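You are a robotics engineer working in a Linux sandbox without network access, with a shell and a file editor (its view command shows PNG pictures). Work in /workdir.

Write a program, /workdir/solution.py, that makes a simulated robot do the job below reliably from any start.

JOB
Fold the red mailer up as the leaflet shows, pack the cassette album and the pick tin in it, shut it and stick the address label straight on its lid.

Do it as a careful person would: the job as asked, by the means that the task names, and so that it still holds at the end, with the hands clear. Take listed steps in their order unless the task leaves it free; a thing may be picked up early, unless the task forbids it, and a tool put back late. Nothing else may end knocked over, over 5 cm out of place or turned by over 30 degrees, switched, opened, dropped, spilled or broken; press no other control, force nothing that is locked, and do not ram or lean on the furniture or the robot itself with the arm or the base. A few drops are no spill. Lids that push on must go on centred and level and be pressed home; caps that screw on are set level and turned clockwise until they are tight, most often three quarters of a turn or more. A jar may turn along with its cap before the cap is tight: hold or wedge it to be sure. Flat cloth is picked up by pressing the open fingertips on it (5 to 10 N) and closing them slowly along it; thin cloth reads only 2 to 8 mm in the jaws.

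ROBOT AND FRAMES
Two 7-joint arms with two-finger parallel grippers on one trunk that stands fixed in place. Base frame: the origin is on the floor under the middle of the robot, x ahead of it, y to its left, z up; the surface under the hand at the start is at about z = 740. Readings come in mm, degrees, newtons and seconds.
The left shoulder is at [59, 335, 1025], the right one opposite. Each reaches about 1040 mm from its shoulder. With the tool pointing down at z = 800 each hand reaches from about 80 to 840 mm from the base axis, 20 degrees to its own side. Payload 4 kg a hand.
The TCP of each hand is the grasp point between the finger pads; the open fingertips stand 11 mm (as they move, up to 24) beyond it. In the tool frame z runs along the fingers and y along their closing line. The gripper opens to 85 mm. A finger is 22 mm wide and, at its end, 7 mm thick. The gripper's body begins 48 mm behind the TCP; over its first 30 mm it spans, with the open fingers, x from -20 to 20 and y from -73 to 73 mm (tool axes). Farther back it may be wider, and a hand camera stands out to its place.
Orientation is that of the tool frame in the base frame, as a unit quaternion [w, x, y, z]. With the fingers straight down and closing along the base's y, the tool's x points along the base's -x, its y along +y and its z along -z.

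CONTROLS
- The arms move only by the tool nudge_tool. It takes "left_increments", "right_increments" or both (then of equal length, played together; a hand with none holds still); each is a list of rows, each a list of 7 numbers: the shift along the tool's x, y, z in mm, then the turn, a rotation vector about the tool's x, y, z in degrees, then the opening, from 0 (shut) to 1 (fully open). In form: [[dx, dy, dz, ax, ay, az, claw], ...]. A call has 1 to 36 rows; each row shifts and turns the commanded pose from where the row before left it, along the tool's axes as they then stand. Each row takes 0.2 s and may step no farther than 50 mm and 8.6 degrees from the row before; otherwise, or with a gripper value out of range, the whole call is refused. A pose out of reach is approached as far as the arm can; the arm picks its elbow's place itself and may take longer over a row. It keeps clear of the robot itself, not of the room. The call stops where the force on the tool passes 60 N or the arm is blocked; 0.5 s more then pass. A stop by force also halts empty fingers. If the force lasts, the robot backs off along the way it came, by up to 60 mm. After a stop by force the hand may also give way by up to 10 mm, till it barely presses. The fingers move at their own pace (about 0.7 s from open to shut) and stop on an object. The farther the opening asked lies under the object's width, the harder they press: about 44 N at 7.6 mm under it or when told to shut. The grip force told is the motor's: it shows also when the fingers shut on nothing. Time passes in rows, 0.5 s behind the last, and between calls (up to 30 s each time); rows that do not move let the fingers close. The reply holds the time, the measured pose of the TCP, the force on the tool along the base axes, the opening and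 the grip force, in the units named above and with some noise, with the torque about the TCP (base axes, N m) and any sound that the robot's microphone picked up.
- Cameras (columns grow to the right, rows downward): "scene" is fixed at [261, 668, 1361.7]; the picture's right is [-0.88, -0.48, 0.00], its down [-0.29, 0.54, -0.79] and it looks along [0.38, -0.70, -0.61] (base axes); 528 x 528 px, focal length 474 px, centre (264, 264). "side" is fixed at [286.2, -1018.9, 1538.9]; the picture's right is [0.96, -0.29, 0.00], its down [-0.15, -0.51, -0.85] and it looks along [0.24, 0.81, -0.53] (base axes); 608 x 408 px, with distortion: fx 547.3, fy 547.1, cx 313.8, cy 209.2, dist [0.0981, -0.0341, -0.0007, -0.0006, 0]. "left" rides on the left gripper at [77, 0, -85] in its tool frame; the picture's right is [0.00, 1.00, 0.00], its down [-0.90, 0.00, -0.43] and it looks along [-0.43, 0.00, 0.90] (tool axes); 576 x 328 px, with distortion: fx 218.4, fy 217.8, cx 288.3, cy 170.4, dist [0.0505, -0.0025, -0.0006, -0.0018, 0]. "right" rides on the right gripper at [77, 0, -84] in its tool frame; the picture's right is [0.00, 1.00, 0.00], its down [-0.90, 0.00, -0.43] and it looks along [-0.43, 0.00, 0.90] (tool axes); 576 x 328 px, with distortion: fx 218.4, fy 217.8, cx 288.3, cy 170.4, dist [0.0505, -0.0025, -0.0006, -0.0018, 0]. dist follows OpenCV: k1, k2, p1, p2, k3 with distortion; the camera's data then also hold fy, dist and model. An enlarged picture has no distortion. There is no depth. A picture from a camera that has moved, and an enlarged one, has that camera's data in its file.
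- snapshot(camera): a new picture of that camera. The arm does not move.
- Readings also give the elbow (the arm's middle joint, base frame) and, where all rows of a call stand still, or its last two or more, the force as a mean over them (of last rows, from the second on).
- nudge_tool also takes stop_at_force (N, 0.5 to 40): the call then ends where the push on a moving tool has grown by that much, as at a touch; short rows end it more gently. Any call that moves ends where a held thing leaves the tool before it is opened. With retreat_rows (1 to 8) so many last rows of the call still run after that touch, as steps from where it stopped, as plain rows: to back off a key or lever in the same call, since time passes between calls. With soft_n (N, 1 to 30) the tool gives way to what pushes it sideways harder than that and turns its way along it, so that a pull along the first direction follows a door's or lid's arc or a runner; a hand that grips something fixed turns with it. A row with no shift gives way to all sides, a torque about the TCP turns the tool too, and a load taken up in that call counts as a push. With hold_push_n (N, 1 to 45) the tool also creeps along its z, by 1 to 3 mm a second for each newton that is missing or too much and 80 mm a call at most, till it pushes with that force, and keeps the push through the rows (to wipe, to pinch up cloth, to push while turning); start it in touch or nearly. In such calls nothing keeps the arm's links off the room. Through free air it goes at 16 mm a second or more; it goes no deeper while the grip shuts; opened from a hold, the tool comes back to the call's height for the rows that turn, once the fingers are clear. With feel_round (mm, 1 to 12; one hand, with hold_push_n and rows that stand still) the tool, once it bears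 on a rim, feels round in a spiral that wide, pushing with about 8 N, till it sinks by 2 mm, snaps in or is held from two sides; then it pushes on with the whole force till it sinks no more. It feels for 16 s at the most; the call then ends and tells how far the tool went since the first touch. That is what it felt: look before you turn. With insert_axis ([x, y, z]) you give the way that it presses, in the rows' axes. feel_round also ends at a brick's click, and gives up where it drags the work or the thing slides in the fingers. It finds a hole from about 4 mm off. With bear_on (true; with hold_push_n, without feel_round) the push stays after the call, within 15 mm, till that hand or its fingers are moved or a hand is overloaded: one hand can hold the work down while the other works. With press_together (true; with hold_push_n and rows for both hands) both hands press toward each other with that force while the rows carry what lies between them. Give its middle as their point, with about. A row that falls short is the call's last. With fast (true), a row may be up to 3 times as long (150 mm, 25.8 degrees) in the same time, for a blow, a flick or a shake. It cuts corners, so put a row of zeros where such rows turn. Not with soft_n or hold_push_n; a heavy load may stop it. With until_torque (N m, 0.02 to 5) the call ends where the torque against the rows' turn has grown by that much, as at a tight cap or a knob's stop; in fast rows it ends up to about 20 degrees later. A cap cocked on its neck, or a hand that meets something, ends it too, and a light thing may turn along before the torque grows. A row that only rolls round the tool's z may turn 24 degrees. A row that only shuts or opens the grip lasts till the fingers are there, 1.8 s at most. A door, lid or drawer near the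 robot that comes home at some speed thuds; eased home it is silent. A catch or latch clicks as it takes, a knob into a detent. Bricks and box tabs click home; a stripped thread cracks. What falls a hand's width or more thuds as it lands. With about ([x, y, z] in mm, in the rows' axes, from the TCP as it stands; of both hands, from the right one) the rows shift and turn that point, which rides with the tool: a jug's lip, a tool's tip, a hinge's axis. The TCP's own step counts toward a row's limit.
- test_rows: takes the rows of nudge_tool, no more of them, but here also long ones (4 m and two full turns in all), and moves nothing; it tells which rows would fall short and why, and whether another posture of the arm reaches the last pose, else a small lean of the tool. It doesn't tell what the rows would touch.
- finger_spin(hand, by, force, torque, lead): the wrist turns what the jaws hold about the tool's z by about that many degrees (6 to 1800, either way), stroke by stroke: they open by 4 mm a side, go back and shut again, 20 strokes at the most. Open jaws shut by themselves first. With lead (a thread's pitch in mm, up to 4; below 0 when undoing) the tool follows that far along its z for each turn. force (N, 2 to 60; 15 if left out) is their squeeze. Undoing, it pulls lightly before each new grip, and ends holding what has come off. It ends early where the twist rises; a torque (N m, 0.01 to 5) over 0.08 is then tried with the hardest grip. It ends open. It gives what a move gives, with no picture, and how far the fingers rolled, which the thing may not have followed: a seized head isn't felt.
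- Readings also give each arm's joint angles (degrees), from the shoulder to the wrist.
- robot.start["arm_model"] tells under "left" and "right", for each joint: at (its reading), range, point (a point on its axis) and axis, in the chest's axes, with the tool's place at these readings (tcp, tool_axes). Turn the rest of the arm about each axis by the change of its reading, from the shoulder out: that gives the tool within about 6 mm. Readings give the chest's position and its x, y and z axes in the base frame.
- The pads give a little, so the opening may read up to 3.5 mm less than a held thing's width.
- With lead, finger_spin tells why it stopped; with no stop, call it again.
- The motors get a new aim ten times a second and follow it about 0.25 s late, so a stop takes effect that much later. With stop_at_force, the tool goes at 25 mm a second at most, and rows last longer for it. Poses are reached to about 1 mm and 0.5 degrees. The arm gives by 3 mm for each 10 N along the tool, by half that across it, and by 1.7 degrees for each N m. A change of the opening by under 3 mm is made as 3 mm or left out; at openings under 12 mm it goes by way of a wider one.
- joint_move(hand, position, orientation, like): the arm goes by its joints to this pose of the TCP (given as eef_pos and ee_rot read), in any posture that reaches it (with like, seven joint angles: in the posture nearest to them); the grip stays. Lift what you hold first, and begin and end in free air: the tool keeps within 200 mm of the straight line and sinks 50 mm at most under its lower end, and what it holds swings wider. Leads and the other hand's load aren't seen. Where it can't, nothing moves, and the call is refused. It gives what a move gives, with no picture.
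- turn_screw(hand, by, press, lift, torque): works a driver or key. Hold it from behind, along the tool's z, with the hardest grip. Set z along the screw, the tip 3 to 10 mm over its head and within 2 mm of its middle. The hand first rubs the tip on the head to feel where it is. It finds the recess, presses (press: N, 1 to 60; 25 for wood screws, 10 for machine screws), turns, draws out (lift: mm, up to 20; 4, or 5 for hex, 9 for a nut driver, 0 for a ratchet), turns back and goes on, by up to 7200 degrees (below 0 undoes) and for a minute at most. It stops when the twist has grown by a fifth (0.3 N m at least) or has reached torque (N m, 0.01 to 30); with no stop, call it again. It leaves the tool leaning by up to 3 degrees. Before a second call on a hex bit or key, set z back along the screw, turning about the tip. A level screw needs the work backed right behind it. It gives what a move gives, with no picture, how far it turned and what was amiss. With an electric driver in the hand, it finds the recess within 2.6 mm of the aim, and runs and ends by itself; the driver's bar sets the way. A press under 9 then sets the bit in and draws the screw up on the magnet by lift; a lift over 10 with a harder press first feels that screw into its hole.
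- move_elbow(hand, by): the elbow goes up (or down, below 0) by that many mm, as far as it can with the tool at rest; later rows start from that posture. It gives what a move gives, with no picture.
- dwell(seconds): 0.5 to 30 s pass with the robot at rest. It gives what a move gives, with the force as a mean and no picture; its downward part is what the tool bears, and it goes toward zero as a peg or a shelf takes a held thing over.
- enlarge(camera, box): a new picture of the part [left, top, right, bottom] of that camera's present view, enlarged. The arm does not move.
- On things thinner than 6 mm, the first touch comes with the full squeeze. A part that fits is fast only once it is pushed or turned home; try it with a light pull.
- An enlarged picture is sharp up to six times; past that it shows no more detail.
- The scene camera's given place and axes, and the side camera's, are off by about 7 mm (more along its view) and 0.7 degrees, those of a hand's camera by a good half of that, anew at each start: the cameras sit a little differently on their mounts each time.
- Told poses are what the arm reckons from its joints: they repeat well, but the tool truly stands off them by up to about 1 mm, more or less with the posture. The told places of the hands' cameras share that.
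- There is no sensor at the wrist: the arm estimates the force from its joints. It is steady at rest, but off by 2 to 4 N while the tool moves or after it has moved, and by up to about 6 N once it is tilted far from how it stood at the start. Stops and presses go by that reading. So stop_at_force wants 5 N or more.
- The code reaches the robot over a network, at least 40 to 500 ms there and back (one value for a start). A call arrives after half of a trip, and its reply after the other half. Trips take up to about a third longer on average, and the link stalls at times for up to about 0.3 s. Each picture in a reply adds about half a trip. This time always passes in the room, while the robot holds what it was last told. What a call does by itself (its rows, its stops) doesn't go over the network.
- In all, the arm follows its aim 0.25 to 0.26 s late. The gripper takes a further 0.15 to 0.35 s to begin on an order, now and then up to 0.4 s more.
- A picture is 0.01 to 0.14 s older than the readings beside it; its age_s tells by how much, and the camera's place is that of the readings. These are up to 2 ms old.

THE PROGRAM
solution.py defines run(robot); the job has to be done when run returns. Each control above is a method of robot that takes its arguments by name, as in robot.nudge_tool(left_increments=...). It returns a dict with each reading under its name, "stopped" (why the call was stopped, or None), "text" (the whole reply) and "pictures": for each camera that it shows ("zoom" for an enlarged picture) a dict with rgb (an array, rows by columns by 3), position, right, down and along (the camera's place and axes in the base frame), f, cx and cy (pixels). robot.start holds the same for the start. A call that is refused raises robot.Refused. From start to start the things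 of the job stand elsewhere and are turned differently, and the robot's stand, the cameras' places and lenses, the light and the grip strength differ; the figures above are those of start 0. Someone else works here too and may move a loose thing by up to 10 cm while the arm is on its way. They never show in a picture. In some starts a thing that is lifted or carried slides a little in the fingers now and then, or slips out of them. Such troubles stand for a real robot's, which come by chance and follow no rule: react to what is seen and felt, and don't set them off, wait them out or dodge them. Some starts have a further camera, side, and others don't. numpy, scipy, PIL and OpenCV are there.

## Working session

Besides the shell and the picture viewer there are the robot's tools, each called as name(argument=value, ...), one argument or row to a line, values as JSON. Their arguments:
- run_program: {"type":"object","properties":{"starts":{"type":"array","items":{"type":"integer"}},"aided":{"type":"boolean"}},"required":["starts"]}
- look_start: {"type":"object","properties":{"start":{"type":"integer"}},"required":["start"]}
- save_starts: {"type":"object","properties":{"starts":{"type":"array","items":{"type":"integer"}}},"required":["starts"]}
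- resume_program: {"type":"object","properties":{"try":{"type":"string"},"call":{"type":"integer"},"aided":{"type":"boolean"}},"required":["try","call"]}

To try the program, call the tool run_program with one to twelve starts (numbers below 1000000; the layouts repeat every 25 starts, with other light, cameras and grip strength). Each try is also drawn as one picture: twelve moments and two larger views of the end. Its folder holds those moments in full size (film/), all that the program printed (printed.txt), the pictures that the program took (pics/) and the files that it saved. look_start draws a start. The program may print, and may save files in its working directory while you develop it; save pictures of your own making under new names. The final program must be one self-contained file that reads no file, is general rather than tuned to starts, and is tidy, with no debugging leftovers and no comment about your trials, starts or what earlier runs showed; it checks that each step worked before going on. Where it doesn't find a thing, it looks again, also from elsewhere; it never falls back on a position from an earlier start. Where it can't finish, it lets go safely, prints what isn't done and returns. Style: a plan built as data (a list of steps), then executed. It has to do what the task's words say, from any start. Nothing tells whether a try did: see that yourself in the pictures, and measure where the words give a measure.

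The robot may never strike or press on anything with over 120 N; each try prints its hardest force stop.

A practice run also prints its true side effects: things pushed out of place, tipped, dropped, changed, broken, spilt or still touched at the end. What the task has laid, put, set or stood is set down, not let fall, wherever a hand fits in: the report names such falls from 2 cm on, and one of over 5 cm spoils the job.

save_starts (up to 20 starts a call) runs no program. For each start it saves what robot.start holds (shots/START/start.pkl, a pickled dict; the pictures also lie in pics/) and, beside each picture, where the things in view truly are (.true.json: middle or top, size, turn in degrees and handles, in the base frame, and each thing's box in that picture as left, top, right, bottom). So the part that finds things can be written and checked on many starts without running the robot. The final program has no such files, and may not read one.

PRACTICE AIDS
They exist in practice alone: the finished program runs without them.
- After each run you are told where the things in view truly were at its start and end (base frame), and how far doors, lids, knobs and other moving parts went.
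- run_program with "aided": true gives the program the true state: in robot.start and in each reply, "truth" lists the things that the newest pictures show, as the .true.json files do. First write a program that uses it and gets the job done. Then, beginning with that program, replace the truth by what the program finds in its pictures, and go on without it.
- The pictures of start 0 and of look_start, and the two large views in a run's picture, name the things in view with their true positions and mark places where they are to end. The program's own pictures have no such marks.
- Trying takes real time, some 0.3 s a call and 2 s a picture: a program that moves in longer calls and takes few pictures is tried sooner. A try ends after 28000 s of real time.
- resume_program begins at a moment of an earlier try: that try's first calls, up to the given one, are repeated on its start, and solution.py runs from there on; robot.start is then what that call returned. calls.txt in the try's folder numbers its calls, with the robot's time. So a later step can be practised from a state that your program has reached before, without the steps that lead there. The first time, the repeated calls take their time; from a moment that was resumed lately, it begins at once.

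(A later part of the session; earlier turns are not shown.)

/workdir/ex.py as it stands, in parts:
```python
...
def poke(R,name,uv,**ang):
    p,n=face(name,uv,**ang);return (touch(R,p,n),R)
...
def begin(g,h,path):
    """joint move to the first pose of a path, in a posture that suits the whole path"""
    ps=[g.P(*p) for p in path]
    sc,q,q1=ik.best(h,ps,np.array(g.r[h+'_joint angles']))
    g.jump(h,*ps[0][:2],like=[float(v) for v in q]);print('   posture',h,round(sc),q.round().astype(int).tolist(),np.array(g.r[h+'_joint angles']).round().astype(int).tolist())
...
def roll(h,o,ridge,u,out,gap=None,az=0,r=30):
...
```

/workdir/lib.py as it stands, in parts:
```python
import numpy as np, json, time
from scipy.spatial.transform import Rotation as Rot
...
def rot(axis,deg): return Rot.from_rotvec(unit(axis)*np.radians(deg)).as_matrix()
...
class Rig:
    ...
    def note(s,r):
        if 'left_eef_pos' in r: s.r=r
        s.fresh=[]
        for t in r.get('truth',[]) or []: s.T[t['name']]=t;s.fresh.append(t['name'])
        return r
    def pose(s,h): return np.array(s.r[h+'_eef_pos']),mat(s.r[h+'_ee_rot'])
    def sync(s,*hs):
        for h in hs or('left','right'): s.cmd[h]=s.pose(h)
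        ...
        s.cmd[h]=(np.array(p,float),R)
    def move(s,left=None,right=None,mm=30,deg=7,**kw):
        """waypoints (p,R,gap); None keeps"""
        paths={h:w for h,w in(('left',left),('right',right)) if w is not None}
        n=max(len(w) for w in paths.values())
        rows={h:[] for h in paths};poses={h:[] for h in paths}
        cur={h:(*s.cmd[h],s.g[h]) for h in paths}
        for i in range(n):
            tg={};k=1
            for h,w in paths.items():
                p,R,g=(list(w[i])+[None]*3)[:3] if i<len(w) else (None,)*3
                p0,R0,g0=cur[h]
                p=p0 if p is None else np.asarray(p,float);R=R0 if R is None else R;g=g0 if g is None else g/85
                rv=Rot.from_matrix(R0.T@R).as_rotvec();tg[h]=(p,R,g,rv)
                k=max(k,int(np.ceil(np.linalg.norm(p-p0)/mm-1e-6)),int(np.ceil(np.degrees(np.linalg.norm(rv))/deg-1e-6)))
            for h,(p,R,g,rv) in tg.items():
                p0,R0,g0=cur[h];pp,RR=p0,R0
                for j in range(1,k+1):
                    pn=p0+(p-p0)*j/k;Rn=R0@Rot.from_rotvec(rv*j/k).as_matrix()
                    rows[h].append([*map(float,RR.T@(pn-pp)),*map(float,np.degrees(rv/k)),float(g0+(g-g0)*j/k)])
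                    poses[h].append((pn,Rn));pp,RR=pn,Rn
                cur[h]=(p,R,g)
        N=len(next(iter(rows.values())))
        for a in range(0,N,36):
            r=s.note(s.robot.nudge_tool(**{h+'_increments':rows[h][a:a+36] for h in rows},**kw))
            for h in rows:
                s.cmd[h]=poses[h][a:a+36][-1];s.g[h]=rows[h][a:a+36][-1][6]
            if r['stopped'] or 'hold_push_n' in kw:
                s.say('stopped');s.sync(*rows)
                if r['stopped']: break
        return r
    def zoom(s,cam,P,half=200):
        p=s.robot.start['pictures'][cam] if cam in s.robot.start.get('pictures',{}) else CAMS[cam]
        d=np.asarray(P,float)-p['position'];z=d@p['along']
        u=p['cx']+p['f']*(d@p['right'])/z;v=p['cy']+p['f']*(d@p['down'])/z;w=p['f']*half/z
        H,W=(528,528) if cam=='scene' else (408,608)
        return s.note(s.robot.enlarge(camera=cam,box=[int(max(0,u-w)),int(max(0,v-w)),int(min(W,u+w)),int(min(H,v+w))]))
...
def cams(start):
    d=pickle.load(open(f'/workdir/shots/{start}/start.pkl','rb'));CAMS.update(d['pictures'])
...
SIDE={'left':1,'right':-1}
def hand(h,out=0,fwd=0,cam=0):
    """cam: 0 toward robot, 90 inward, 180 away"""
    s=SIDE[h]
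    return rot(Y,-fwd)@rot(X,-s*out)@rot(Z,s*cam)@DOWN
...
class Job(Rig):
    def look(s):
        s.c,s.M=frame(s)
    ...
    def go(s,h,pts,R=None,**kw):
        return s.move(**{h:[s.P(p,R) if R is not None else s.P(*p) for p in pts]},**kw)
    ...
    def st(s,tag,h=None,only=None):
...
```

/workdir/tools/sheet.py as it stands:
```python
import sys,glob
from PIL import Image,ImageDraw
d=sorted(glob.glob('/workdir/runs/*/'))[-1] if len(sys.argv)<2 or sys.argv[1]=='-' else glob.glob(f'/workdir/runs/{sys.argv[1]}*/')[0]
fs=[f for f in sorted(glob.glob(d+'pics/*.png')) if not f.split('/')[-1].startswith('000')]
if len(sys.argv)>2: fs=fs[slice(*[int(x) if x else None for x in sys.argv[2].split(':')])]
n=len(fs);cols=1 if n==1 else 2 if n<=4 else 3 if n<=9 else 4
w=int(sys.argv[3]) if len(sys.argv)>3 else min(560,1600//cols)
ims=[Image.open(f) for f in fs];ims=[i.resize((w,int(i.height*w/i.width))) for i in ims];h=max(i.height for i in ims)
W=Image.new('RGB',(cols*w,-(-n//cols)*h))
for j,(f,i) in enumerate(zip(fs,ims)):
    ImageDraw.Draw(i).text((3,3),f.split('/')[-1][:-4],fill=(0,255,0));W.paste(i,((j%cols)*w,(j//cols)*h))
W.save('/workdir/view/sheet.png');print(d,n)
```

```bash
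cd /workdir && tail -3 runs/024_start22/calls.txt; cat > solution.py <<'E'
import sys;sys.path[:0]=['/workdir','/workdir/tools']
from ex import *
def run(robot):
    g=Job(robot);cams(22);g.note(robot.snapshot(camera='left'));g.look()
    h='right';u=-8
    RL=hand('left',35)
    g.go('left',[[5,25,40],[0,70,110]],RL)
    RS=rot(Y,-4)@hand('left',58,0,90);gp=70
    tp=np.array([55.5-gp/2+2,68,3+11*np.sin(np.radians(58))+2.4])
    out=-RS[:,2]
    path=[(tp+out*90+[8,0,10],RS,85),(tp+[8,0,10],RS,85),(tp+[0,0,10],RS,gp),(tp+[0,0,-8],RS,gp)]
    begin(g,'left',path)
    g.go('left',path[:1]*3);g.go('left',path[1:3],mm=12);g.go('left',path[3:],mm=4);g.st('pin','left');g.look()
    RR=hand('right',0,25)
    wall=lambda a:poke(RR,'FW',(-54-35,-30),FW=a)
    g.go(h,[([-40,-85,110],hand(h),0),([-100,-40,90],RR),wall(55)])
    g.go(h,[wall(a) for a in(70,80,90,94)],mm=5);g.st('fw',h)
    g.go(h,[wall(55),([-100,-40,90],RR),([-40,-100,120],hand(h,20),44),([u,-125,100],hand(h,38),44)]);g.st('fw',h)
    B=[roll(h,o,rd,u,out,gp,r=34) for o,rd,out,gp in((54,85,38,44),(65,90,38,44),(75,92,38,None),(84,95,38,None),(87,105,32,None),(88,120,24,None),(88,135,16,None),(89,150,9,None),(89,165,3,None),(90,175,0,None))]
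    for i in (slice(0,4),slice(4,6),slice(6,7),slice(7,8),slice(8,9)):
        g.go(h,B[i],mm=5,deg=3);g.st('B%d'%(i.stop-1),h)
    g.note(robot.snapshot(camera='left'))
    R=hand(h)
    g.go(h,[([u,-82,12],R,18)],mm=3);g.st('deep',h);print(g.r['right_finger_gap'],g.r['right_finger_force'])
    g.go(h,[([u,-85.2,12],R,6)]*4);g.st('pinch',h);print(g.r['right_finger_gap'],g.r['right_finger_force'],[l for l in g.r['text'].split('\n') if not l.startswith(('left','right','chest'))])
    g.note(robot.snapshot(camera='left'));g.zoom('scene',g.c+[0,0,40],160)
    g.go(h,[([u,-85.2,12],R,30)]*4);g.st('open',h)
    g.go(h,[([u,-85.2,100],R,30)]);g.st('out',h)
    g.note(robot.snapshot(camera='left'));g.st('end')
E
sed -i "s/s.say('stopped');s.sync(\*rows)/s.sync()/" lib.py
```

```text
93 270.0 s nudge_tool
94 271.4 s nudge_tool
95 271.7 s snapshot
```

resume_program(
  try="runs/024_start22",
  call=95,
  aided=true,
)

```text
start 22: the program ran to its end; ended at 319 s after 22 calls; force stops 0; side effects: order box is still touched; order box left front ear is still touched; order box left back ear is still touched; picture: runs/026_start22/film.png
truly, at the start (base frame, mm): red mailer middle [633.0, 1.0, 741.0], turned -85.0 degrees; cassette album middle [741.0, 218.0, 774.0], turned -69.0 degrees; red mailer inside top [637.0, 2.0, 743.0], turned -85.0 degrees; pick tin middle [746.0, 333.0, 750.0], turned -102.0 degrees; address label middle [728.0, -198.0, 816.0], turned -106.0 degrees; red mailer left inner wall middle [619.0, 172.0, 741.0], turned to 0.0 degrees (shut 90.0, open 0.0); red mailer left front ear middle [546.0, 103.0, 741.0], turned to -0.0 degrees (shut 90.0, open 0.0); red mailer left wall top middle [621.0, 144.0, 741.0],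 turned to 0.0 degrees (shut 90.0, open 0.0); red mailer left outer wall middle [624.0, 115.0, 741.0], turned to -0.0 degrees (shut 90.0, open 0.0); red mailer left back ear middle [702.0, 116.0, 741.0], turned to 0.0 degrees (shut 90.0, open 0.0); red mailer right front ear middle [565.0, -113.0, 741.0], turned to -0.0 degrees (shut 90.0, open 0.0); red mailer front wall middle [555.0, -5.0, 741.0], turned to 0.0 degrees (shut 90.0, open 0.0); red mailer right wall top middle [646.0, -141.0, 741.0], turned to 0.0 degrees (shut 90.0, open 0.0); red mailer right outer wall middle [643.0, -112.0, 741.0], turned to -0.0 degrees (shut 90.0, open 0.0); red mailer right inner wall middle [648.0, -169.0, 741.0], turned to 0.0 degrees (shut 90.0, open 0.0); red mailer left lid wing middle [783.0, 110.0, 741.0], turned to 0.0 degrees (shut 90.0, open 0.0)
truly, at the end (base frame, mm): red mailer middle [524.0, -6.0, 741.0], turned -90.0 degrees; cassette album middle [741.0, 218.0, 774.0], turned -69.0 degrees; red mailer inside top [528.0, -6.0, 743.0], turned -90.0 degrees; pick tin middle [746.0, 333.0, 750.0], turned -102.0 degrees; address label middle [728.0, -198.0, 816.0], turned -106.0 degrees; red mailer left outer wall middle [525.0, 108.0, 742.0], turned to 0.3 degrees (shut 90.0, open 0.0); red mailer right inner wall middle [523.0, -105.0, 803.0], turned to 64.6 degrees (shut 90.0, open 0.0); red mailer left back ear middle [592.0, 102.0, 762.0], turned to -4.2 degrees (shut 90.0, open 0.0); red mailer left wall top middle [525.0, 137.0, 742.0], turned to -0.0 degrees (shut 90.0, open 0.0); red mailer right wall top middle [523.0, -125.0, 786.0], turned to 27.5 degrees (shut 90.0, open 0.0); red mailer left front ear middle [463.0, 103.0, 764.0], turned to -2.6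 degrees (shut 90.0, open 0.0); red mailer right front ear middle [485.0, -92.0, 771.0], turned to 85.9 degrees (shut 90.0, open 0.0); red mailer right outer wall middle [523.0, -110.0, 762.0], turned to 54.1 degrees (shut 90.0, open 0.0); red mailer back wall middle [590.0, -7.0, 764.0], turned to 61.6 degrees (shut 90.0, open 0.0); red mailer right back ear middle [568.0, -94.0, 774.0], turned to 83.9 degrees (shut 90.0, open 0.0); red mailer left inner wall middle [525.0, 165.0, 742.0], turned to -0.0 degrees (shut 90.0, open 0.0)
truly, parts that move: red mailer left inner wall turns from 90 (shut) to 0 (open) degrees: 0 at the start, 0 to 0 on the way, -0 at the end; red mailer left front ear turns from 90 (shut) to 0 (open) degrees: -0 at the start, -8.3 to -0 on the way, -2.6 at the end; red mailer left wall top turns from 90 (shut) to 0 (open) degrees: 0 at the start, 0 to 0 on the way, -0 at the end; red mailer left outer wall turns from 90 (shut) to 0 (open) degrees: -0 at the start, -0 to 0.7 on the way, 0.3 at the end; red mailer left back ear turns from 90 (shut) to 0 (open) degrees: 0 at the start, -8.8 to 0 on the way, -4.2 at the end; red mailer right front ear turns from 90 (shut) to 0 (open) degrees: -0 at the start, -0 to 90.4 on the way, 85.9 at the end; red mailer front wall turns from 90 (shut) to 0 (open) degrees: 0 at the start, 0 to 81.8 on the way, 74.7 at the end; red mailer right wall top turns from 90 (shut) to 0 (open) degrees: 0 at the start, 0 to 36.9 on the way, 27.5 at the end
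   posture left 26 [-10, 54, -1, 103, 110, -62, -22] [-11, 54, -2, 103, 110, -62, -22]
290 pin box[519, -2, 741] -3 0 | BW=59 FW=73 LBE=-3 LFE=-2 RFE=86 RIW=64 ROW=50 RWT=28 | l[22.6 67.6 13.6] F[-1.   2.7 15.2] e7  
295 fw box[525, 0, 741] 1 0 | BW=58 FW=82 LBE=-5 LFE=-8 LLW=4 RFE=86 RIW=64 ROW=50 | r[-62.8 -31.   37.7] F[-2.  -1.2 -0.9] e1  
299 fw box[525, 0, 741] 1 0 | BW=58 FW=76 LBE=-4 LFE=-4 RFE=86 RIW=64 ROW=50 RWT=28 | r[  -8.9 -125.   100.3] F[-1.  -0.3  1.4] e1  
304 B3 box[525, 0, 741] 1 0 | BW=58 FW=76 LBE=-3 LFE=-4 RBE=84 RFE=87 RIW=69 ROW=81 RWT=29 | r[ -8.3 -74.4  44.2] F[-1.1 -2.7  3.6] e0  
306 B5 box[525, 0, 741] 1 0 | BW=58 FW=76 LBE=-4 LFE=-4 RBE=91 RFE=90 RIW=88 ROW=90 RWT=25 | r[ -8.8 -71.4  36.6] F[-1.6 -2.   7.3] e4  
307 B6 box[525, 0, 741] 1 0 | BW=59 FW=75 LBE=-5 LFE=-4 RBE=89 RFE=89 RIW=100 ROW=88 RWT=24 | r[ -8.4 -72.9  34.4] F[-1.8 -2.1 10.2] e6  
309 B7 box[525, 0, 741] 1 0 | BW=60 FW=75 LBE=-7 LFE=-4 RBE=90 RFE=89 RIW=106 ROW=89 RWT=24 | r[ -8.  -73.3  32.9] F[-0.6  0.7 12.6] e9  
310 B8 box[525, 0, 741] 1 0 | BW=61 FW=75 LBE=-7 LFE=-4 RBE=90 RFE=90 RIW=108 ROW=90 RWT=24 | r[ -8.1 -73.8  33.1] F[-1.8  1.9 18.2] e14  
312 deep box[525, 0, 741] 1 0 | BW=61 FW=75 LBE=-8 LFE=-4 RBE=90 RFE=90 RIW=109 ROW=90 RWT=25 | r[ -7.9 -74.3  32.6] F[-5.9 -2.3 31.7] e21  
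31.5 20.8
314 pinch box[525, 0, 741] 1 0 | BW=61 FW=75 LBE=-8 LFE=-4 RBE=90 RFE=90 RIW=108 ROW=90 RWT=26 | r[ -7.8 -74.3  32.6] F[-4.6  3.2 30.6] e22  
31.5 20.6 ['time_s: 313.6']
317 open box[525, 0, 741] 1 0 | BW=62 FW=75 LBE=-9 LFE=-4 RBE=90 RFE=90 RIW=107 ROW=90 RWT=26 | r[ -7.1 -72.5  29.9] F[-1.9  9.4 26.7] e21  
318 out box[524, -6, 741] 0 0 | BW=62 LBE=-4 LFE=-3 RBE=84 RFE=86 RIW=65 ROW=54 RWT=28 | r[ -8.3 -85.4  84.9] F[-0.1  0.4 -1.4] e0 stopped in row 3 (right hand): the held thing left the tool; the commanded pose is now the measured one 
318 end box[524, -6, 741] 0 0 | BW=62 LBE=-4 LFE=-3 RBE=84 RFE=86 RIW=65 ROW=54 RWT=28 | stopped in row 3 (right hand): the held thing left the tool; the commanded pose is now the measured one
```

```bash
cd /workdir && python3 tools/sheet.py - -3:-1 700
```

```text
/workdir/runs/026_start22/ 2
```

View /workdir/view/sheet.png

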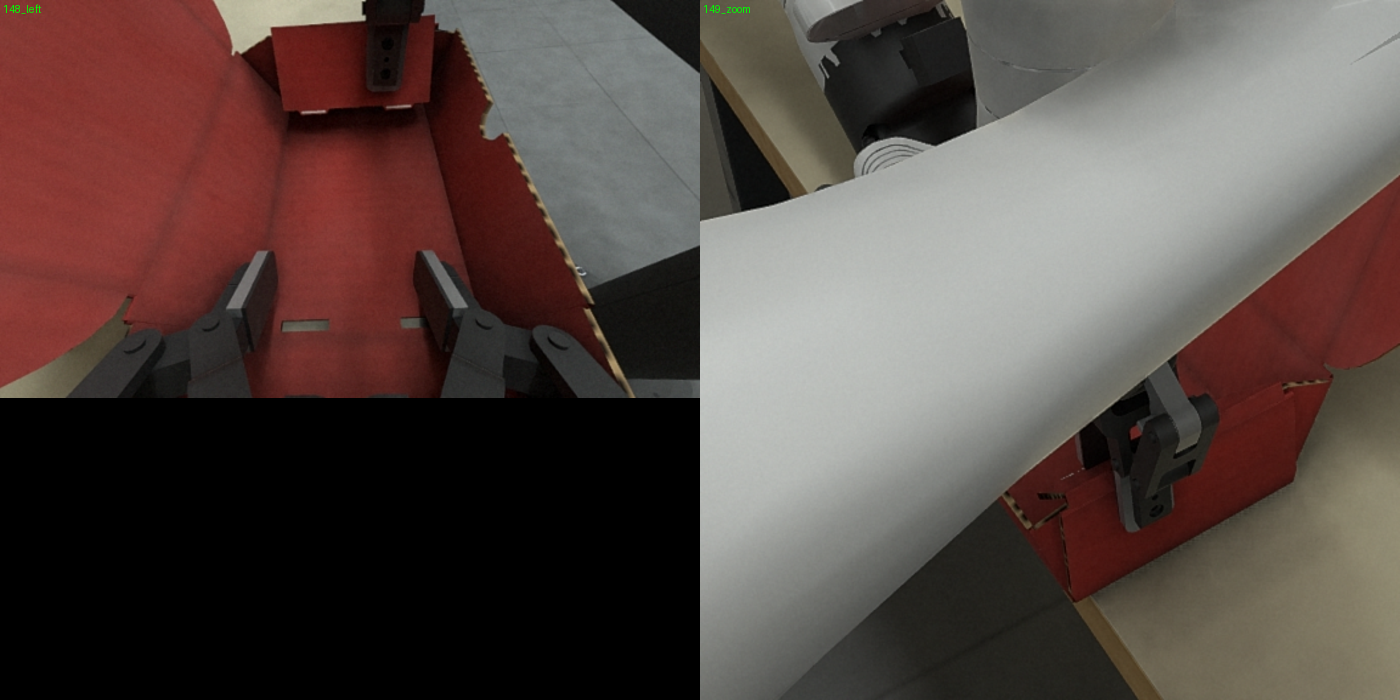

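```bash
cd /workdir && python3 - <<'E'
s=open('solution.py').read()
a=s.index("    RS=rot");b=s.index("    RR=hand")
s=s[:a]+'''    RS=rot(Y,-4)@hand('left',58,0,90);gp=44
    tp=np.array([55.5-gp/2+2,68,3+11*np.sin(np.radians(58))+1.5])
    path=[(tp+[20,100,50],RS,70),(tp+[20,85,8],RS,70),(tp+[20,0,8],RS,70),(tp+[0,0,8],RS,gp),(tp+[0,0,-9],RS,gp)]
    begin(g,'left',path)
    g.go('left',path[:1]*3);g.go('left',path[1:4],mm=12);g.st('in','left');g.look();g.go('left',path[3:],mm=4);g.st('pin','left');g.look()
'''+s[b:]
open('solution.py','w').write(s)
E
```

```text
(no output)
```

resume_program(
  try="runs/024_start22",
  call=95,
  aided=true,
)

```text
start 22: the program ran to its end; ended at 318 s after 22 calls; force stops 0; side effects: order box is still touched; picture: runs/027_start22/film.png
truly, at the start (base frame, mm): red mailer middle [633.0, 1.0, 741.0], turned -85.0 degrees; cassette album middle [741.0, 218.0, 774.0], turned -69.0 degrees; red mailer inside top [637.0, 2.0, 743.0], turned -85.0 degrees; pick tin middle [746.0, 333.0, 750.0], turned -102.0 degrees; address label middle [728.0, -198.0, 816.0], turned -106.0 degrees; red mailer left inner wall middle [619.0, 172.0, 741.0], turned to 0.0 degrees (shut 90.0, open 0.0); red mailer left front ear middle [546.0, 103.0, 741.0], turned to -0.0 degrees (shut 90.0, open 0.0); red mailer left wall top middle [621.0, 144.0, 741.0], turned to 0.0 degrees (shut 90.0, open 0.0); red mailer left outer wall middle [624.0, 115.0, 741.0], turned to -0.0 degrees (shut 90.0, open 0.0); red mailer left back ear middle [702.0, 116.0, 741.0], turned to 0.0 degrees (shut 90.0, open 0.0); red mailer right front ear middle [565.0, -113.0, 741.0], turned to -0.0 degrees (shut 90.0, open 0.0);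 red mailer front wall middle [555.0, -5.0, 741.0], turned to 0.0 degrees (shut 90.0, open 0.0); red mailer right wall top middle [646.0, -141.0, 741.0], turned to 0.0 degrees (shut 90.0, open 0.0); red mailer right outer wall middle [643.0, -112.0, 741.0], turned to -0.0 degrees (shut 90.0, open 0.0); red mailer right inner wall middle [648.0, -169.0, 741.0], turned to 0.0 degrees (shut 90.0, open 0.0); red mailer left lid wing middle [783.0, 110.0, 741.0], turned to 0.0 degrees (shut 90.0, open 0.0)
truly, at the end (base frame, mm): red mailer middle [498.0, -18.0, 741.0], turned -81.0 degrees; cassette album middle [741.0, 218.0, 774.0], turned -69.0 degrees; red mailer inside top [502.0, -17.0, 743.0], turned -81.0 degrees; pick tin middle [746.0, 333.0, 750.0], turned -102.0 degrees; address label middle [728.0, -198.0, 816.0], turned -106.0 degrees; red mailer left back ear middle [539.0, 99.0, 765.0], turned to 0.1 degrees (shut 90.0, open 0.0); red mailer left outer wall middle [479.0, 95.0, 742.0], turned to 0.3 degrees (shut 90.0, open 0.0); red mailer right inner wall middle [514.0, -114.0, 802.0], turned to 67.4 degrees (shut 90.0, open 0.0); red mailer left wall top middle [475.0, 123.0, 742.0], turned to -0.0 degrees (shut 90.0, open 0.0); red mailer left lid wing middle [560.0, 89.0, 843.0], turned to 3.7 degrees (shut 90.0, open 0.0); red mailer right wall top middle [517.0, -135.0, 786.0], turned to 27.8 degrees (shut 90.0, open 0.0); red mailer back wall middle [557.0, -8.0, 766.0], turned to 76.2 degrees (shut 90.0, open 0.0); red mailer right lid wing middle [592.0, -99.0, 843.0], turned to 1.4 degrees (shut 90.0, open 0.0); red mailer right front ear middle [479.0, -109.0, 768.0], turned to 85.9 degrees (shut 90.0, open 0.0); red mailer left inner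 wall middle [470.0, 151.0, 742.0], turned to -0.0 degrees (shut 90.0, open 0.0); red mailer right outer wall middle [515.0, -120.0, 762.0], turned to 54.1 degrees (shut 90.0, open 0.0)
truly, parts that move: red mailer left inner wall turns from 90 (shut) to 0 (open) degrees: 0 at the start, 0 to 0 on the way, -0 at the end; red mailer left front ear turns from 90 (shut) to 0 (open) degrees: -0 at the start, -0.2 to -0 on the way, -0.2 at the end; red mailer left wall top turns from 90 (shut) to 0 (open) degrees: 0 at the start, 0 to 0 on the way, -0 at the end; red mailer left outer wall turns from 90 (shut) to 0 (open) degrees: -0 at the start, -0 to 0.7 on the way, 0.3 at the end; red mailer left back ear turns from 90 (shut) to 0 (open) degrees: 0 at the start, 0 to 0.1 on the way, 0.1 at the end; red mailer right front ear turns from 90 (shut) to 0 (open) degrees: -0 at the start, -0 to 89.9 on the way, 85.9 at the end; red mailer front wall turns from 90 (shut) to 0 (open) degrees: 0 at the start, 0 to 92.5 on the way, 83.6 at the end; red mailer right wall top turns from 90 (shut) to 0 (open) degrees: 0 at the start, 0 to 45.6 on the way, 27.8 at the end
   posture left 27 [-49, 88, -76, 94, 31, 42, 79] [-48, 87, -75, 94, 30, 41, 80]
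284 in box[503, -14, 741] 5 0 | BW=74 LLW=4 RBE=84 RFE=86 RIW=64 RLW=1 RWT=28 | l[35.5 68.6 21.5] F[1.9 1.1 0.6] e1  
287 pin box[497, -17, 741] 9 0 | BW=74 LLW=4 RBE=84 RFE=86 RIW=64 RLW=1 RWT=28 | l[36.2 68.8 13. ] F[-0.4  2.6 17. ] e8  
292 fw box[497, -17, 741] 9 0 | BW=74 FW=92 LLW=4 RFE=88 RIW=64 ROW=54 | r[-63.  -31.3  38.2] F[-1.8 -1.5  0.1] e2  
297 fw box[497, -17, 741] 9 0 | BW=74 LLW=4 RFE=86 RIW=64 RLW=1 ROW=54 RWT=28 | r[  -8.6 -124.9  100.5] F[-0.8  0.1  0. ] e1  
302 B3 box[497, -17, 741] 9 0 | BW=74 LLW=4 RBE=87 RFE=88 RIW=67 ROW=83 RWT=29 | r[ -8.3 -74.2  44.4] F[ 0.9 -2.4  1.5] e0  
304 B5 box[497, -17, 741] 9 0 | BW=74 FW=84 LLW=4 RBE=90 RFE=89 RIW=83 ROW=89 RWT=36 | r[ -8.6 -72.2  32.6] F[ 0.7 -1.6  1.7] e1  
306 B6 box[497, -17, 741] 9 0 | BW=74 FW=84 LLW=4 RBE=94 RFE=90 RIW=94 ROW=90 RWT=40 | r[ -8.4 -74.4  28.2] F[-1.7 -1.9  2.5] e0  
307 B7 box[497, -17, 741] 9 0 | BW=74 FW=84 LLW=4 RBE=91 RFE=90 RIW=104 ROW=90 RWT=40 | r[ -8.3 -76.9  26.4] F[-0.7 -2.8  6. ] e3  
309 B8 box[497, -17, 741] 9 0 | BW=74 FW=84 LLW=4 RBE=89 RFE=89 RIW=110 ROW=89 RWT=39 | r[ -8.2 -78.5  25. ] F[-0.9 -0.3  7.4] e5  
310 deep box[497, -17, 741] 9 0 | BW=75 FW=84 LLW=4 RBE=89 RFE=89 RIW=111 ROW=89 RWT=41 | r[ -8.2 -79.2  24.2] F[-4.  -3.8 23.1] e12  
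23.9 13.1
312 pinch box[497, -17, 741] 9 0 | BW=76 FW=84 LLW=4 RBE=89 RFE=89 RIW=115 ROW=90 RWT=44 | r[ -8.1 -80.8  22.2] F[-3.9  0.  18.4] e11  
20.8 22.3 ['time_s: 312.1']
316 open box[497, -18, 741] 9 0 | BW=78 FW=84 LLW=4 RBE=89 RFE=89 RIW=112 ROW=89 RWT=46 | r[ -8.5 -82.   13.9] F[-1.2  2.3  2.5] e4  
317 out box[498, -18, 741] 9 0 | BW=76 LLW=4 RFE=86 RIW=67 RLW=1 ROW=54 RWT=28 | r[ -8.3 -84.3 100.3] F[ 0.8  1.6 -0.4] e1  
317 end box[498, -18, 741] 9 0 | BW=76 LLW=4 RFE=86 RIW=67 RLW=1 ROW=54 RWT=28 |
```

```bash
cd /workdir && python3 - <<'E'
s=open('solution.py').read()
a=s.index("    RL=hand");b=s.index("    RR=hand")
s=s[:a]+'''    RS=hand('left',62,0,90)
    p,R=g.pose('left');g.move(left=[(p+[0,0,4],R)])
    tp=np.array([54,72,3+11*np.sin(np.radians(62))])
    g.go('left',[(tp+[0,0,4],RS,44)],mm=8)
    g.go('left',[(tp+[0,0,4],RS,a) for a in(35,25,15,8,0,0,0)]);g.st('in','left')
    g.go('left',[(tp+[0,0,-6],RS,0)],mm=4);g.st('pin','left');g.look()
'''+s[b:]
open('solution.py','w').write(s)
E
tail -1 runs/027_start22/calls.txt
```

```text
117 317.4 s snapshot
```

resume_program(
  try="runs/027_start22",
  call=117,
  aided=true,
)

```text
start 22: the program ran to its end; ended at 356 s after 21 calls; force stops 0; side effects: order box is still touched; order box back is still touched; order box left back ear is still touched; picture: runs/028_start22/film.png
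truly, at the start (base frame, mm): red mailer middle [633.0, 1.0, 741.0], turned -85.0 degrees; cassette album middle [741.0, 218.0, 774.0], turned -69.0 degrees; red mailer inside top [637.0, 2.0, 743.0], turned -85.0 degrees; pick tin middle [746.0, 333.0, 750.0], turned -102.0 degrees; address label middle [728.0, -198.0, 816.0], turned -106.0 degrees; red mailer left inner wall middle [619.0, 172.0, 741.0], turned to 0.0 degrees (shut 90.0, open 0.0); red mailer left front ear middle [546.0, 103.0, 741.0], turned to -0.0 degrees (shut 90.0, open 0.0); red mailer left wall top middle [621.0, 144.0, 741.0], turned to 0.0 degrees (shut 90.0, open 0.0); red mailer left outer wall middle [624.0, 115.0, 741.0], turned to -0.0 degrees (shut 90.0, open 0.0); red mailer left back ear middle [702.0, 116.0, 741.0], turned to 0.0 degrees (shut 90.0, open 0.0); red mailer right front ear middle [565.0, -113.0, 741.0], turned to -0.0 degrees (shut 90.0, open 0.0); red mailer front wall middle [555.0, -5.0, 741.0], turned to 0.0 degrees (shut 90.0, open 0.0); red mailer right wall top middle [646.0, -141.0, 741.0], turned to 0.0 degrees (shut 90.0, open 0.0); red mailer right outer wall middle [643.0, -112.0, 741.0], turned to -0.0 degrees (shut 90.0, open 0.0); red mailer right inner wall middle [648.0, -169.0, 741.0], turned to 0.0 degrees (shut 90.0, open 0.0); red mailer left lid wing middle [783.0, 110.0, 741.0], turned to 0.0 degrees (shut 90.0, open 0.0)
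truly, at the end (base frame, mm): red mailer middle [499.0, -17.0, 742.0], turned -81.0 degrees; cassette album middle [741.0, 218.0, 774.0], turned -69.0 degrees; red mailer inside top [503.0, -16.0, 743.0], turned -81.0 degrees; pick tin middle [746.0, 333.0, 750.0], turned -102.0 degrees; address label middle [728.0, -198.0, 816.0], turned -106.0 degrees; red mailer left back ear middle [535.0, 99.0, 766.0], turned to -0.1 degrees (shut 90.0, open 0.0); red mailer left outer wall middle [481.0, 96.0, 742.0], turned to 0.1 degrees (shut 90.0, open 0.0); red mailer right lid wing middle [567.0, -102.0, 846.0], turned to 1.3 degrees (shut 90.0, open 0.0); red mailer right inner wall middle [515.0, -112.0, 800.0], turned to 71.0 degrees (shut 90.0, open 0.0); red mailer left wall top middle [477.0, 124.0, 742.0], turned to -0.0 degrees (shut 90.0, open 0.0); red mailer left lid wing middle [536.0, 86.0, 846.0], turned to 3.8 degrees (shut 90.0, open 0.0); red mailer right wall top middle [518.0, -134.0, 786.0], turned to 30.5 degrees (shut 90.0, open 0.0); red mailer back wall middle [553.0, -8.0, 767.0], turned to 90.4 degrees (shut 90.0, open 0.0); red mailer left inner wall middle [472.0, 152.0, 742.0], turned to -0.0 degrees (shut 90.0, open 0.0); red mailer right front ear middle [480.0, -107.0, 768.0], turned to 85.9 degrees (shut 90.0, open 0.0); red mailer right outer wall middle [516.0, -119.0, 762.0], turned to 53.8 degrees (shut 90.0, open 0.0)
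truly, parts that move: red mailer left inner wall turns from 90 (shut) to 0 (open) degrees: 0 at the start, 0 to 0 on the way, -0 at the end; red mailer left front ear turns from 90 (shut) to 0 (open) degrees: -0 at the start, -0.2 to -0 on the way, -0.2 at the end; red mailer left wall top turns from 90 (shut) to 0 (open) degrees: 0 at the start, 0 to 0 on the way, -0 at the end; red mailer left outer wall turns from 90 (shut) to 0 (open) degrees: -0 at the start, -0 to 0.7 on the way, 0.1 at the end; red mailer left back ear turns from 90 (shut) to 0 (open) degrees: 0 at the start, -0.4 to 1.4 on the way, -0.1 at the end; red mailer right front ear turns from 90 (shut) to 0 (open) degrees: -0 at the start, -0 to 89.9 on the way, 85.9 at the end; red mailer front wall turns from 90 (shut) to 0 (open) degrees: 0 at the start, 0 to 92.5 on the way, 92.5 at the end; red mailer right wall top turns from 90 (shut) to 0 (open) degrees: 0 at the start, 0 to 58.9 on the way, 30.5 at the end
323 in box[503, -17, 741] 11 0 | BW=85 LBE=1 LLW=4 RFE=86 RIW=67 RLW=1 ROW=53 RWT=28 | l[56.1 72.5 12.4] F[1.6 1.2 2.1] e0 stopped in row 4 (left hand): the held thing left the tool; the commanded pose is now the measured one 
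325 pin box[500, -16, 742] 9 0 | BW=90 LLW=4 RFE=86 RIW=67 RLW=1 ROW=53 RWT=28 | l[55.5 72.2 12.4] F[ 0.9  3.8 12.9] e6  
331 fw box[500, -17, 742] 9 1 | BW=91 FW=92 LLW=4 RFE=88 RIW=67 ROW=53 | r[-62.9 -31.1  37.5] F[-2.5 -1.9 -1.4] e1  
335 fw box[499, -17, 742] 9 0 | BW=90 LLW=4 RFE=86 RIW=67 RLW=1 ROW=53 RWT=28 | r[  -8.4 -124.9   99.9] F[-0.8 -0.8  1.3] e1  
340 B3 box[499, -16, 742] 9 0 | BW=90 LLW=4 RBE=89 RFE=88 RIW=69 RLW=1 ROW=83 RWT=28 | r[ -8.2 -74.2  43.9] F[ 0.3 -2.8  3.3] e1  
342 B5 box[499, -16, 742] 9 0 | BW=90 LLW=4 RBE=89 RFE=89 RIW=84 RLW=1 ROW=89 RWT=36 | r[ -8.3 -72.2  32.7] F[ 0.  -1.1  1.6] e0  
343 B6 box[499, -16, 742] 9 0 | BW=90 LLW=4 RBE=89 RFE=89 RIW=96 RLW=1 ROW=89 RWT=38 | r[ -7.8 -74.5  27.9] F[-0.6 -2.3  1.9] e0  
346 B7 box[499, -16, 741] 9 0 | BW=90 LLW=4 RBE=90 RFE=89 RIW=106 RLW=1 ROW=89 RWT=43 | r[ -7.9 -77.2  23.9] F[ 0.6 -3.6  3.2] e0  
347 B8 box[499, -16, 741] 9 0 | BW=90 LLW=4 RBE=90 RFE=89 RIW=117 RLW=1 ROW=89 RWT=45 | r[ -8.  -81.3  20.6] F[ 1.1 -2.1  2.1] e0  
349 deep box[499, -16, 741] 9 0 | BW=90 LLW=4 RBE=90 RFE=89 RIW=118 RLW=1 ROW=90 RWT=48 | r[ -8.6 -81.6  12.1] F[ 1.2 -0.4  2.9] e1  
18.9 1.1
351 pinch box[499, -16, 742] 9 0 | BW=90 LLW=4 RBE=90 RFE=90 RIW=122 RLW=1 ROW=90 RWT=58 | r[ -8.1 -86.   10.9] F[ 1.2 -2.2 -1.2] e1  
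9.2 12.1 ['time_s: 350.7']
354 open box[499, -17, 742] 9 0 | BW=90 LLW=4 RBE=89 RFE=89 RIW=114 RLW=1 ROW=89 RWT=48 | r[ -8.  -84.2  12.1] F[ 0.6  1.1 -1. ] e1  
355 out box[499, -17, 742] 9 0 | BW=90 LLW=4 RFE=86 RIW=71 RLW=1 ROW=54 RWT=30 | r[ -7.9 -85.5 100.4] F[-0.3  0.3 -0.7] e0  
355 end box[499, -17, 742] 9 0 | BW=90 LLW=4 RFE=86 RIW=71 RLW=1 ROW=54 RWT=30 |
```

```bash
cd /workdir && tail -9 runs/028_start22/calls.txt; cat > solution.py <<'E'
import sys;sys.path[:0]=['/workdir','/workdir/tools']
from ex import *
def txt(g): print('   ',g.r['right_finger_gap'],g.r['right_finger_force'],[l for l in g.r['text'].split('\n') if not l.startswith(('left','right','chest','time'))])
def run(robot):
    g=Job(robot);cams(22);g.note(robot.snapshot(camera='left'));g.look()
    h='right';u=-8;R=hand(h)
    g.go(h,[([u,-85.2,24],R,19)],mm=4);g.st('up',h)
    g.go(h,[([u,-85.2,24],R,4)]*4);g.st('pinch',h);txt(g)
    for z in (20,16,12,8):
        g.go(h,[([u,-85.2,z],R,4)],mm=2);g.st('down %d'%z,h);txt(g)
    g.note(robot.snapshot(camera='left'))
    g.go(h,[([u,-85.2,10],R,30)]*4);g.st('open',h);txt(g)
    g.go(h,[([u,-85.2,100],R,30)]);g.st('out',h)
    g.note(robot.snapshot(camera='left'));g.st('end')
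E
```

```text
130 346.7 s nudge_tool
131 347.0 s snapshot
132 348.6 s nudge_tool
133 350.7 s nudge_tool
134 351.0 s snapshot
135 351.5 s enlarge
136 353.8 s nudge_tool
137 355.2 s nudge_tool
138 355.6 s snapshot
```

resume_program(
  try="runs/028_start22",
  call=132,
  aided=true,
)

```text
start 22: the program ran to its end; ended at 363 s after 11 calls; force stops 0; side effects: order box is still touched; order box back is still touched; order box left back ear is still touched; picture: runs/029_start22/film.png
truly, at the start (base frame, mm): red mailer middle [633.0, 1.0, 741.0], turned -85.0 degrees; cassette album middle [741.0, 218.0, 774.0], turned -69.0 degrees; red mailer inside top [637.0, 2.0, 743.0], turned -85.0 degrees; pick tin middle [746.0, 333.0, 750.0], turned -102.0 degrees; address label middle [728.0, -198.0, 816.0], turned -106.0 degrees; red mailer left inner wall middle [619.0, 172.0, 741.0], turned to 0.0 degrees (shut 90.0, open 0.0); red mailer left front ear middle [546.0, 103.0, 741.0], turned to -0.0 degrees (shut 90.0, open 0.0); red mailer left wall top middle [621.0, 144.0, 741.0], turned to 0.0 degrees (shut 90.0, open 0.0); red mailer left outer wall middle [624.0, 115.0, 741.0], turned to -0.0 degrees (shut 90.0, open 0.0); red mailer left back ear middle [702.0, 116.0, 741.0], turned to 0.0 degrees (shut 90.0, open 0.0); red mailer right front ear middle [565.0, -113.0, 741.0], turned to -0.0 degrees (shut 90.0, open 0.0); red mailer front wall middle [555.0, -5.0, 741.0], turned to 0.0 degrees (shut 90.0, open 0.0); red mailer right wall top middle [646.0, -141.0, 741.0], turned to 0.0 degrees (shut 90.0, open 0.0); red mailer right outer wall middle [643.0, -112.0, 741.0], turned to -0.0 degrees (shut 90.0, open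 0.0); red mailer right inner wall middle [648.0, -169.0, 741.0], turned to 0.0 degrees (shut 90.0, open 0.0); red mailer left lid wing middle [783.0, 110.0, 741.0], turned to 0.0 degrees (shut 90.0, open 0.0)
truly, at the end (base frame, mm): red mailer middle [499.0, -17.0, 742.0], turned -81.0 degrees; cassette album middle [741.0, 218.0, 774.0], turned -69.0 degrees; red mailer inside top [503.0, -16.0, 743.0], turned -81.0 degrees; pick tin middle [746.0, 333.0, 750.0], turned -102.0 degrees; address label middle [728.0, -198.0, 816.0], turned -106.0 degrees; red mailer left back ear middle [535.0, 99.0, 766.0], turned to -0.2 degrees (shut 90.0, open 0.0); red mailer left outer wall middle [481.0, 96.0, 742.0], turned to 0.1 degrees (shut 90.0, open 0.0); red mailer right lid wing middle [567.0, -102.0, 846.0], turned to 1.3 degrees (shut 90.0, open 0.0); red mailer right inner wall middle [515.0, -111.0, 798.0], turned to 72.0 degrees (shut 90.0, open 0.0); red mailer left wall top middle [477.0, 124.0, 742.0], turned to -0.0 degrees (shut 90.0, open 0.0); red mailer left lid wing middle [536.0, 86.0, 846.0], turned to 3.8 degrees (shut 90.0, open 0.0); red mailer right wall top middle [518.0, -134.0, 786.0], turned to 33.3 degrees (shut 90.0, open 0.0); red mailer back wall middle [553.0, -8.0, 767.0], turned to 90.4 degrees (shut 90.0, open 0.0); red mailer right front ear middle [480.0, -108.0, 768.0], turned to 85.9 degrees (shut 90.0, open 0.0); red mailer left inner wall middle [472.0, 152.0, 742.0], turned to -0.0 degrees (shut 90.0, open 0.0); red mailer right outer wall middle [516.0, -119.0, 762.0], turned to 53.7 degrees (shut 90.0, open 0.0)
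truly, parts that move: red mailer left inner wall turns from 90 (shut) to 0 (open) degrees: 0 at the start, 0 to 0 on the way, -0 at the end; red mailer left front ear turns from 90 (shut) to 0 (open) degrees: -0 at the start, -0.2 to -0 on the way, -0.2 at the end; red mailer left wall top turns from 90 (shut) to 0 (open) degrees: 0 at the start, 0 to 0 on the way, -0 at the end; red mailer left outer wall turns from 90 (shut) to 0 (open) degrees: -0 at the start, -0 to 0.3 on the way, 0.1 at the end; red mailer left back ear turns from 90 (shut) to 0 (open) degrees: 0 at the start, -0.4 to 1.4 on the way, -0.2 at the end; red mailer right front ear turns from 90 (shut) to 0 (open) degrees: -0 at the start, -0 to 90 on the way, 85.9 at the end; red mailer front wall turns from 90 (shut) to 0 (open) degrees: 0 at the start, 0 to 92.5 on the way, 92.5 at the end; red mailer right wall top turns from 90 (shut) to 0 (open) degrees: 0 at the start, 0 to 60.7 on the way, 33.3 at the end
351 up box[500, -17, 742] 9 0 | BW=90 LLW=4 RBE=90 RFE=89 RIW=120 RLW=1 ROW=90 RWT=45 | r[ -6.9 -85.   23.3] F[ 0.8  2.9 -3. ] e1  
353 pinch box[500, -17, 742] 9 0 | BW=90 LLW=4 RBE=90 RFE=90 RIW=122 RLW=1 ROW=91 RWT=56 | r[ -7.6 -86.3  23.3] F[ 0.4 -0.6 -0.9] e1  
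    9.7 12.8 []
354 down 20 box[499, -17, 741] 9 0 | BW=90 LLW=4 RBE=90 RFE=90 RIW=120 RLW=1 ROW=90 RWT=59 | r[ -7.8 -86.5  23.1] F[-2.5 -3.9  6.3] e3  
    9.2 13.7 []
356 down 16 box[500, -17, 741] 9 0 | BW=90 LLW=4 RBE=90 RFE=90 RIW=120 RLW=1 ROW=90 RWT=60 | r[ -7.8 -86.5  22.9] F[-4.3 -5.3 14.1] e7  
    9.2 14.2 []
357 down 12 box[500, -17, 741] 9 0 | BW=90 LLW=4 RBE=90 RFE=90 RIW=119 RLW=1 ROW=90 RWT=60 | r[ -7.1 -86.4  20.4] F[-2.3 -5.6 17.5] e9  
    9.2 15.4 []
358 down 8 box[500, -17, 741] 9 0 | BW=90 LLW=4 RBE=90 RFE=90 RIW=119 RLW=1 ROW=90 RWT=61 | r[ -6.5 -86.2  17.2] F[-2.3 -4.8 17.9] e9  
    9.2 14.7 []
360 open box[500, -17, 742] 9 0 | BW=90 LLW=4 RBE=89 RFE=89 RIW=113 RLW=1 ROW=89 RWT=50 | r[ -7.  -85.1   9.1] F[-0.2  0.8  0. ] e1  
    30.9 0.4 []
362 out box[500, -17, 742] 9 0 | BW=90 LLW=4 RFE=86 RIW=72 RLW=1 ROW=54 RWT=33 | r[ -7.5 -85.3  98.3] F[ 1.2 -0.5 -1.1] e2  
362 end box[499, -17, 742] 9 0 | BW=90 LLW=4 RFE=86 RIW=72 RLW=1 ROW=54 RWT=33 |
```

```bash
cd /workdir && python3 - <<'E'
s=open('lib.py').read()
a=s.index("    def move(s,");b=s.index("    def zoom(")
s=s[:a]+'''    def steps(s,cur,goals,mm,deg):
        """poses of all rows from cur through the goals, the hands in step"""
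        out=[]
        for goal in goals:
            rv={h:Rot.from_matrix(cur[h][1].T@goal[h][1]).as_rotvec() for h in goal}
            k=max(1,*(int(np.ceil(max(np.linalg.norm(goal[h][0]-cur[h][0])/mm,np.degrees(np.linalg.norm(rv[h]))/deg)-1e-6)) for h in goal))
            for t in np.arange(1,k+1)/k:
                out.append({h:(cur[h][0]+(goal[h][0]-cur[h][0])*t,cur[h][1]@Rot.from_rotvec(rv[h]*t).as_matrix(),cur[h][2]+(goal[h][2]-cur[h][2])*t) for h in goal})
            cur=goal
        return out
    def move(s,left=None,right=None,mm=30,deg=7,**kw):
        paths={'left':left or [],'right':right or []}
        now=lambda:{h:(*s.cmd[h],s.g[h]) for h in paths}
        goal=now();goals=[]
        for i in range(max(map(len,paths.values()))):
            goal=dict(goal)
            for h,w in paths.items():
                if i<len(w):
                    p,R,g=(list(w[i])+[None]*3)[:3];p0,R0,g0=goal[h]
                    goal[h]=(p0 if p is None else np.asarray(p,float),R0 if R is None else R,g0 if g is None else g/85)
            goals.append(goal)
        todo=s.steps(now(),goals,mm,deg);hs=[h for h in paths if paths[h]]
        for _ in range(20):
            part=todo[:36];rows={}
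            for h in hs:
                ps=[now()[h]]+[t[h] for t in part]
                rows[h+'_increments']=[[*map(float,a[1].T@(b[0]-a[0])),*map(float,np.degrees(Rot.from_matrix(a[1].T@b[1]).as_rotvec())),float(b[2])] for a,b in zip(ps,ps[1:])]
            r=s.note(s.robot.nudge_tool(**rows,**kw))
            if r['stopped']:
                n=int(re.search(r'row (\\d+)',r['stopped']).group(1)) if 'row' in r['stopped'] else 1
                s.sync()
                for h in hs: s.g[h]=part[n-1][h][2]
                if 'left the tool' not in r['stopped']: print('STOP',r['stopped']);return r
                hs=list(paths);todo=s.steps(now(),todo[n-1:n],min(mm,8),deg)+todo[n:]
            else:
                for h in paths: s.cmd[h]=part[-1][h][:2];s.g[h]=part[-1][h][2]
                if 'hold_push_n' in kw: s.sync(*hs)
                todo=todo[36:]
                if not todo: break
        return r
'''+s[b:]
s=s.replace("import numpy as np, json, time","import numpy as np, json, time, re")
open('lib.py','w').write(s)
s=open('ex.py').read()
s+='''
def txt(g,h='right'): print('   ',g.r[h+'_finger_gap'],g.r[h+'_finger_force'],[l for l in g.r['text'].split('\\n') if not l.startswith(('left','right','chest','time'))])
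def clamp(g,h='left',du=0):
    s=SIDE[h];RS=hand(h,62,0,90);tp=np.array([54,s*72,3+11*np.sin(np.radians(62))])
    path=[(tp+[6,s*100,60],RS,60),(tp+[6,s*85,6],RS,60),(tp+[6,0,6],RS,60)]+[(tp+[du+(6-du)*a/60,0,5],RS,a) for a in(45,35,25,15,8,0,0,0)]+[(tp+[du,0,-7],RS,0)]
    begin(g,h,path)
    g.go(h,path[:1]*3);g.go(h,path[1:3],mm=15);g.go(h,path[3:],mm=4);g.st('clamp',h);g.look()
'''
open('ex.py','w').write(s)
E
cat > solution.py <<'E'
import sys;sys.path[:0]=['/workdir','/workdir/tools']
from ex import *
def run(robot):
    g=Job(robot);cams(22);g.note(robot.snapshot(camera='left'));g.look()
    h='right';u=-8
    g.go('left',[[5,25,40],[0,70,110]],hand('left',35))
    clamp(g,du=-4)
    RR=hand('right',0,25)
    wall=lambda a:poke(RR,'FW',(-54-35,-30),FW=a)
    g.go(h,[([-100,-90,110],RR,0),([-100,-40,90],RR),wall(55)])
    g.go(h,[wall(a) for a in(70,80,90,94)],mm=5)
    g.go(h,[wall(55),([-100,-40,90],RR),([-80,-180,110],hand(h,20),40)]);g.st('fw',h)
    u0=484-g.c[0]-20
    A=[roll(h,a,.92*a,u0+(u-u0)*np.clip((a-15)/40,0,1),38,40,15*(1-np.clip((a-15)/40,0,1))) for a in range(0,66,5)]
    B=[roll(h,o,rd,u,out,gp,r=30) for o,rd,out,gp in((72,80,38,42),(80,85,38,42),(87,90,38,42),(89,100,35,None))]
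    C=[roll(h,o,rd,u,out,gp,r=34) for o,rd,out,gp in((78,92,38,None),(84,95,38,None),(87,105,32,None),(88,120,24,None),(88,135,16,None),(89,150,9,None),(89,165,3,None),(90,172,0,None))]
    p,R,gp=A[0]
    pre=[(p+[-10,-45,110],R,gp),(p+[-10,-45,-5],R,gp),(p+[0,0,-5],R,gp)]
    begin(g,h,pre+A+B+C)
    g.go(h,pre)
    g.go(h,A,mm=8);g.st('65',h)
    for i in (slice(0,2),slice(2,3),slice(3,4)):
        g.go(h,B[i],mm=5,deg=3);g.st('B%d'%(i.stop-1),h)
    for i in (slice(0,1),slice(1,4),slice(4,6),slice(6,8)):
        g.go(h,C[i],mm=5,deg=3);g.st('C%d'%(i.stop-1),h)
    R=hand(h)
    g.go(h,[([u,-84,10],R,14)],mm=3);g.st('deep',h);txt(g)
    g.go(h,[([u,-85.2,10],R,5)]*4);g.st('pinch',h);txt(g)
    g.note(robot.snapshot(camera='left'))
    g.go(h,[([u,-85.2,12],R,30)]*4);g.st('open',h)
    g.go(h,[([u,-85.2,100],R,30)]);g.st('out',h)
E
```

```text
(no output)
```

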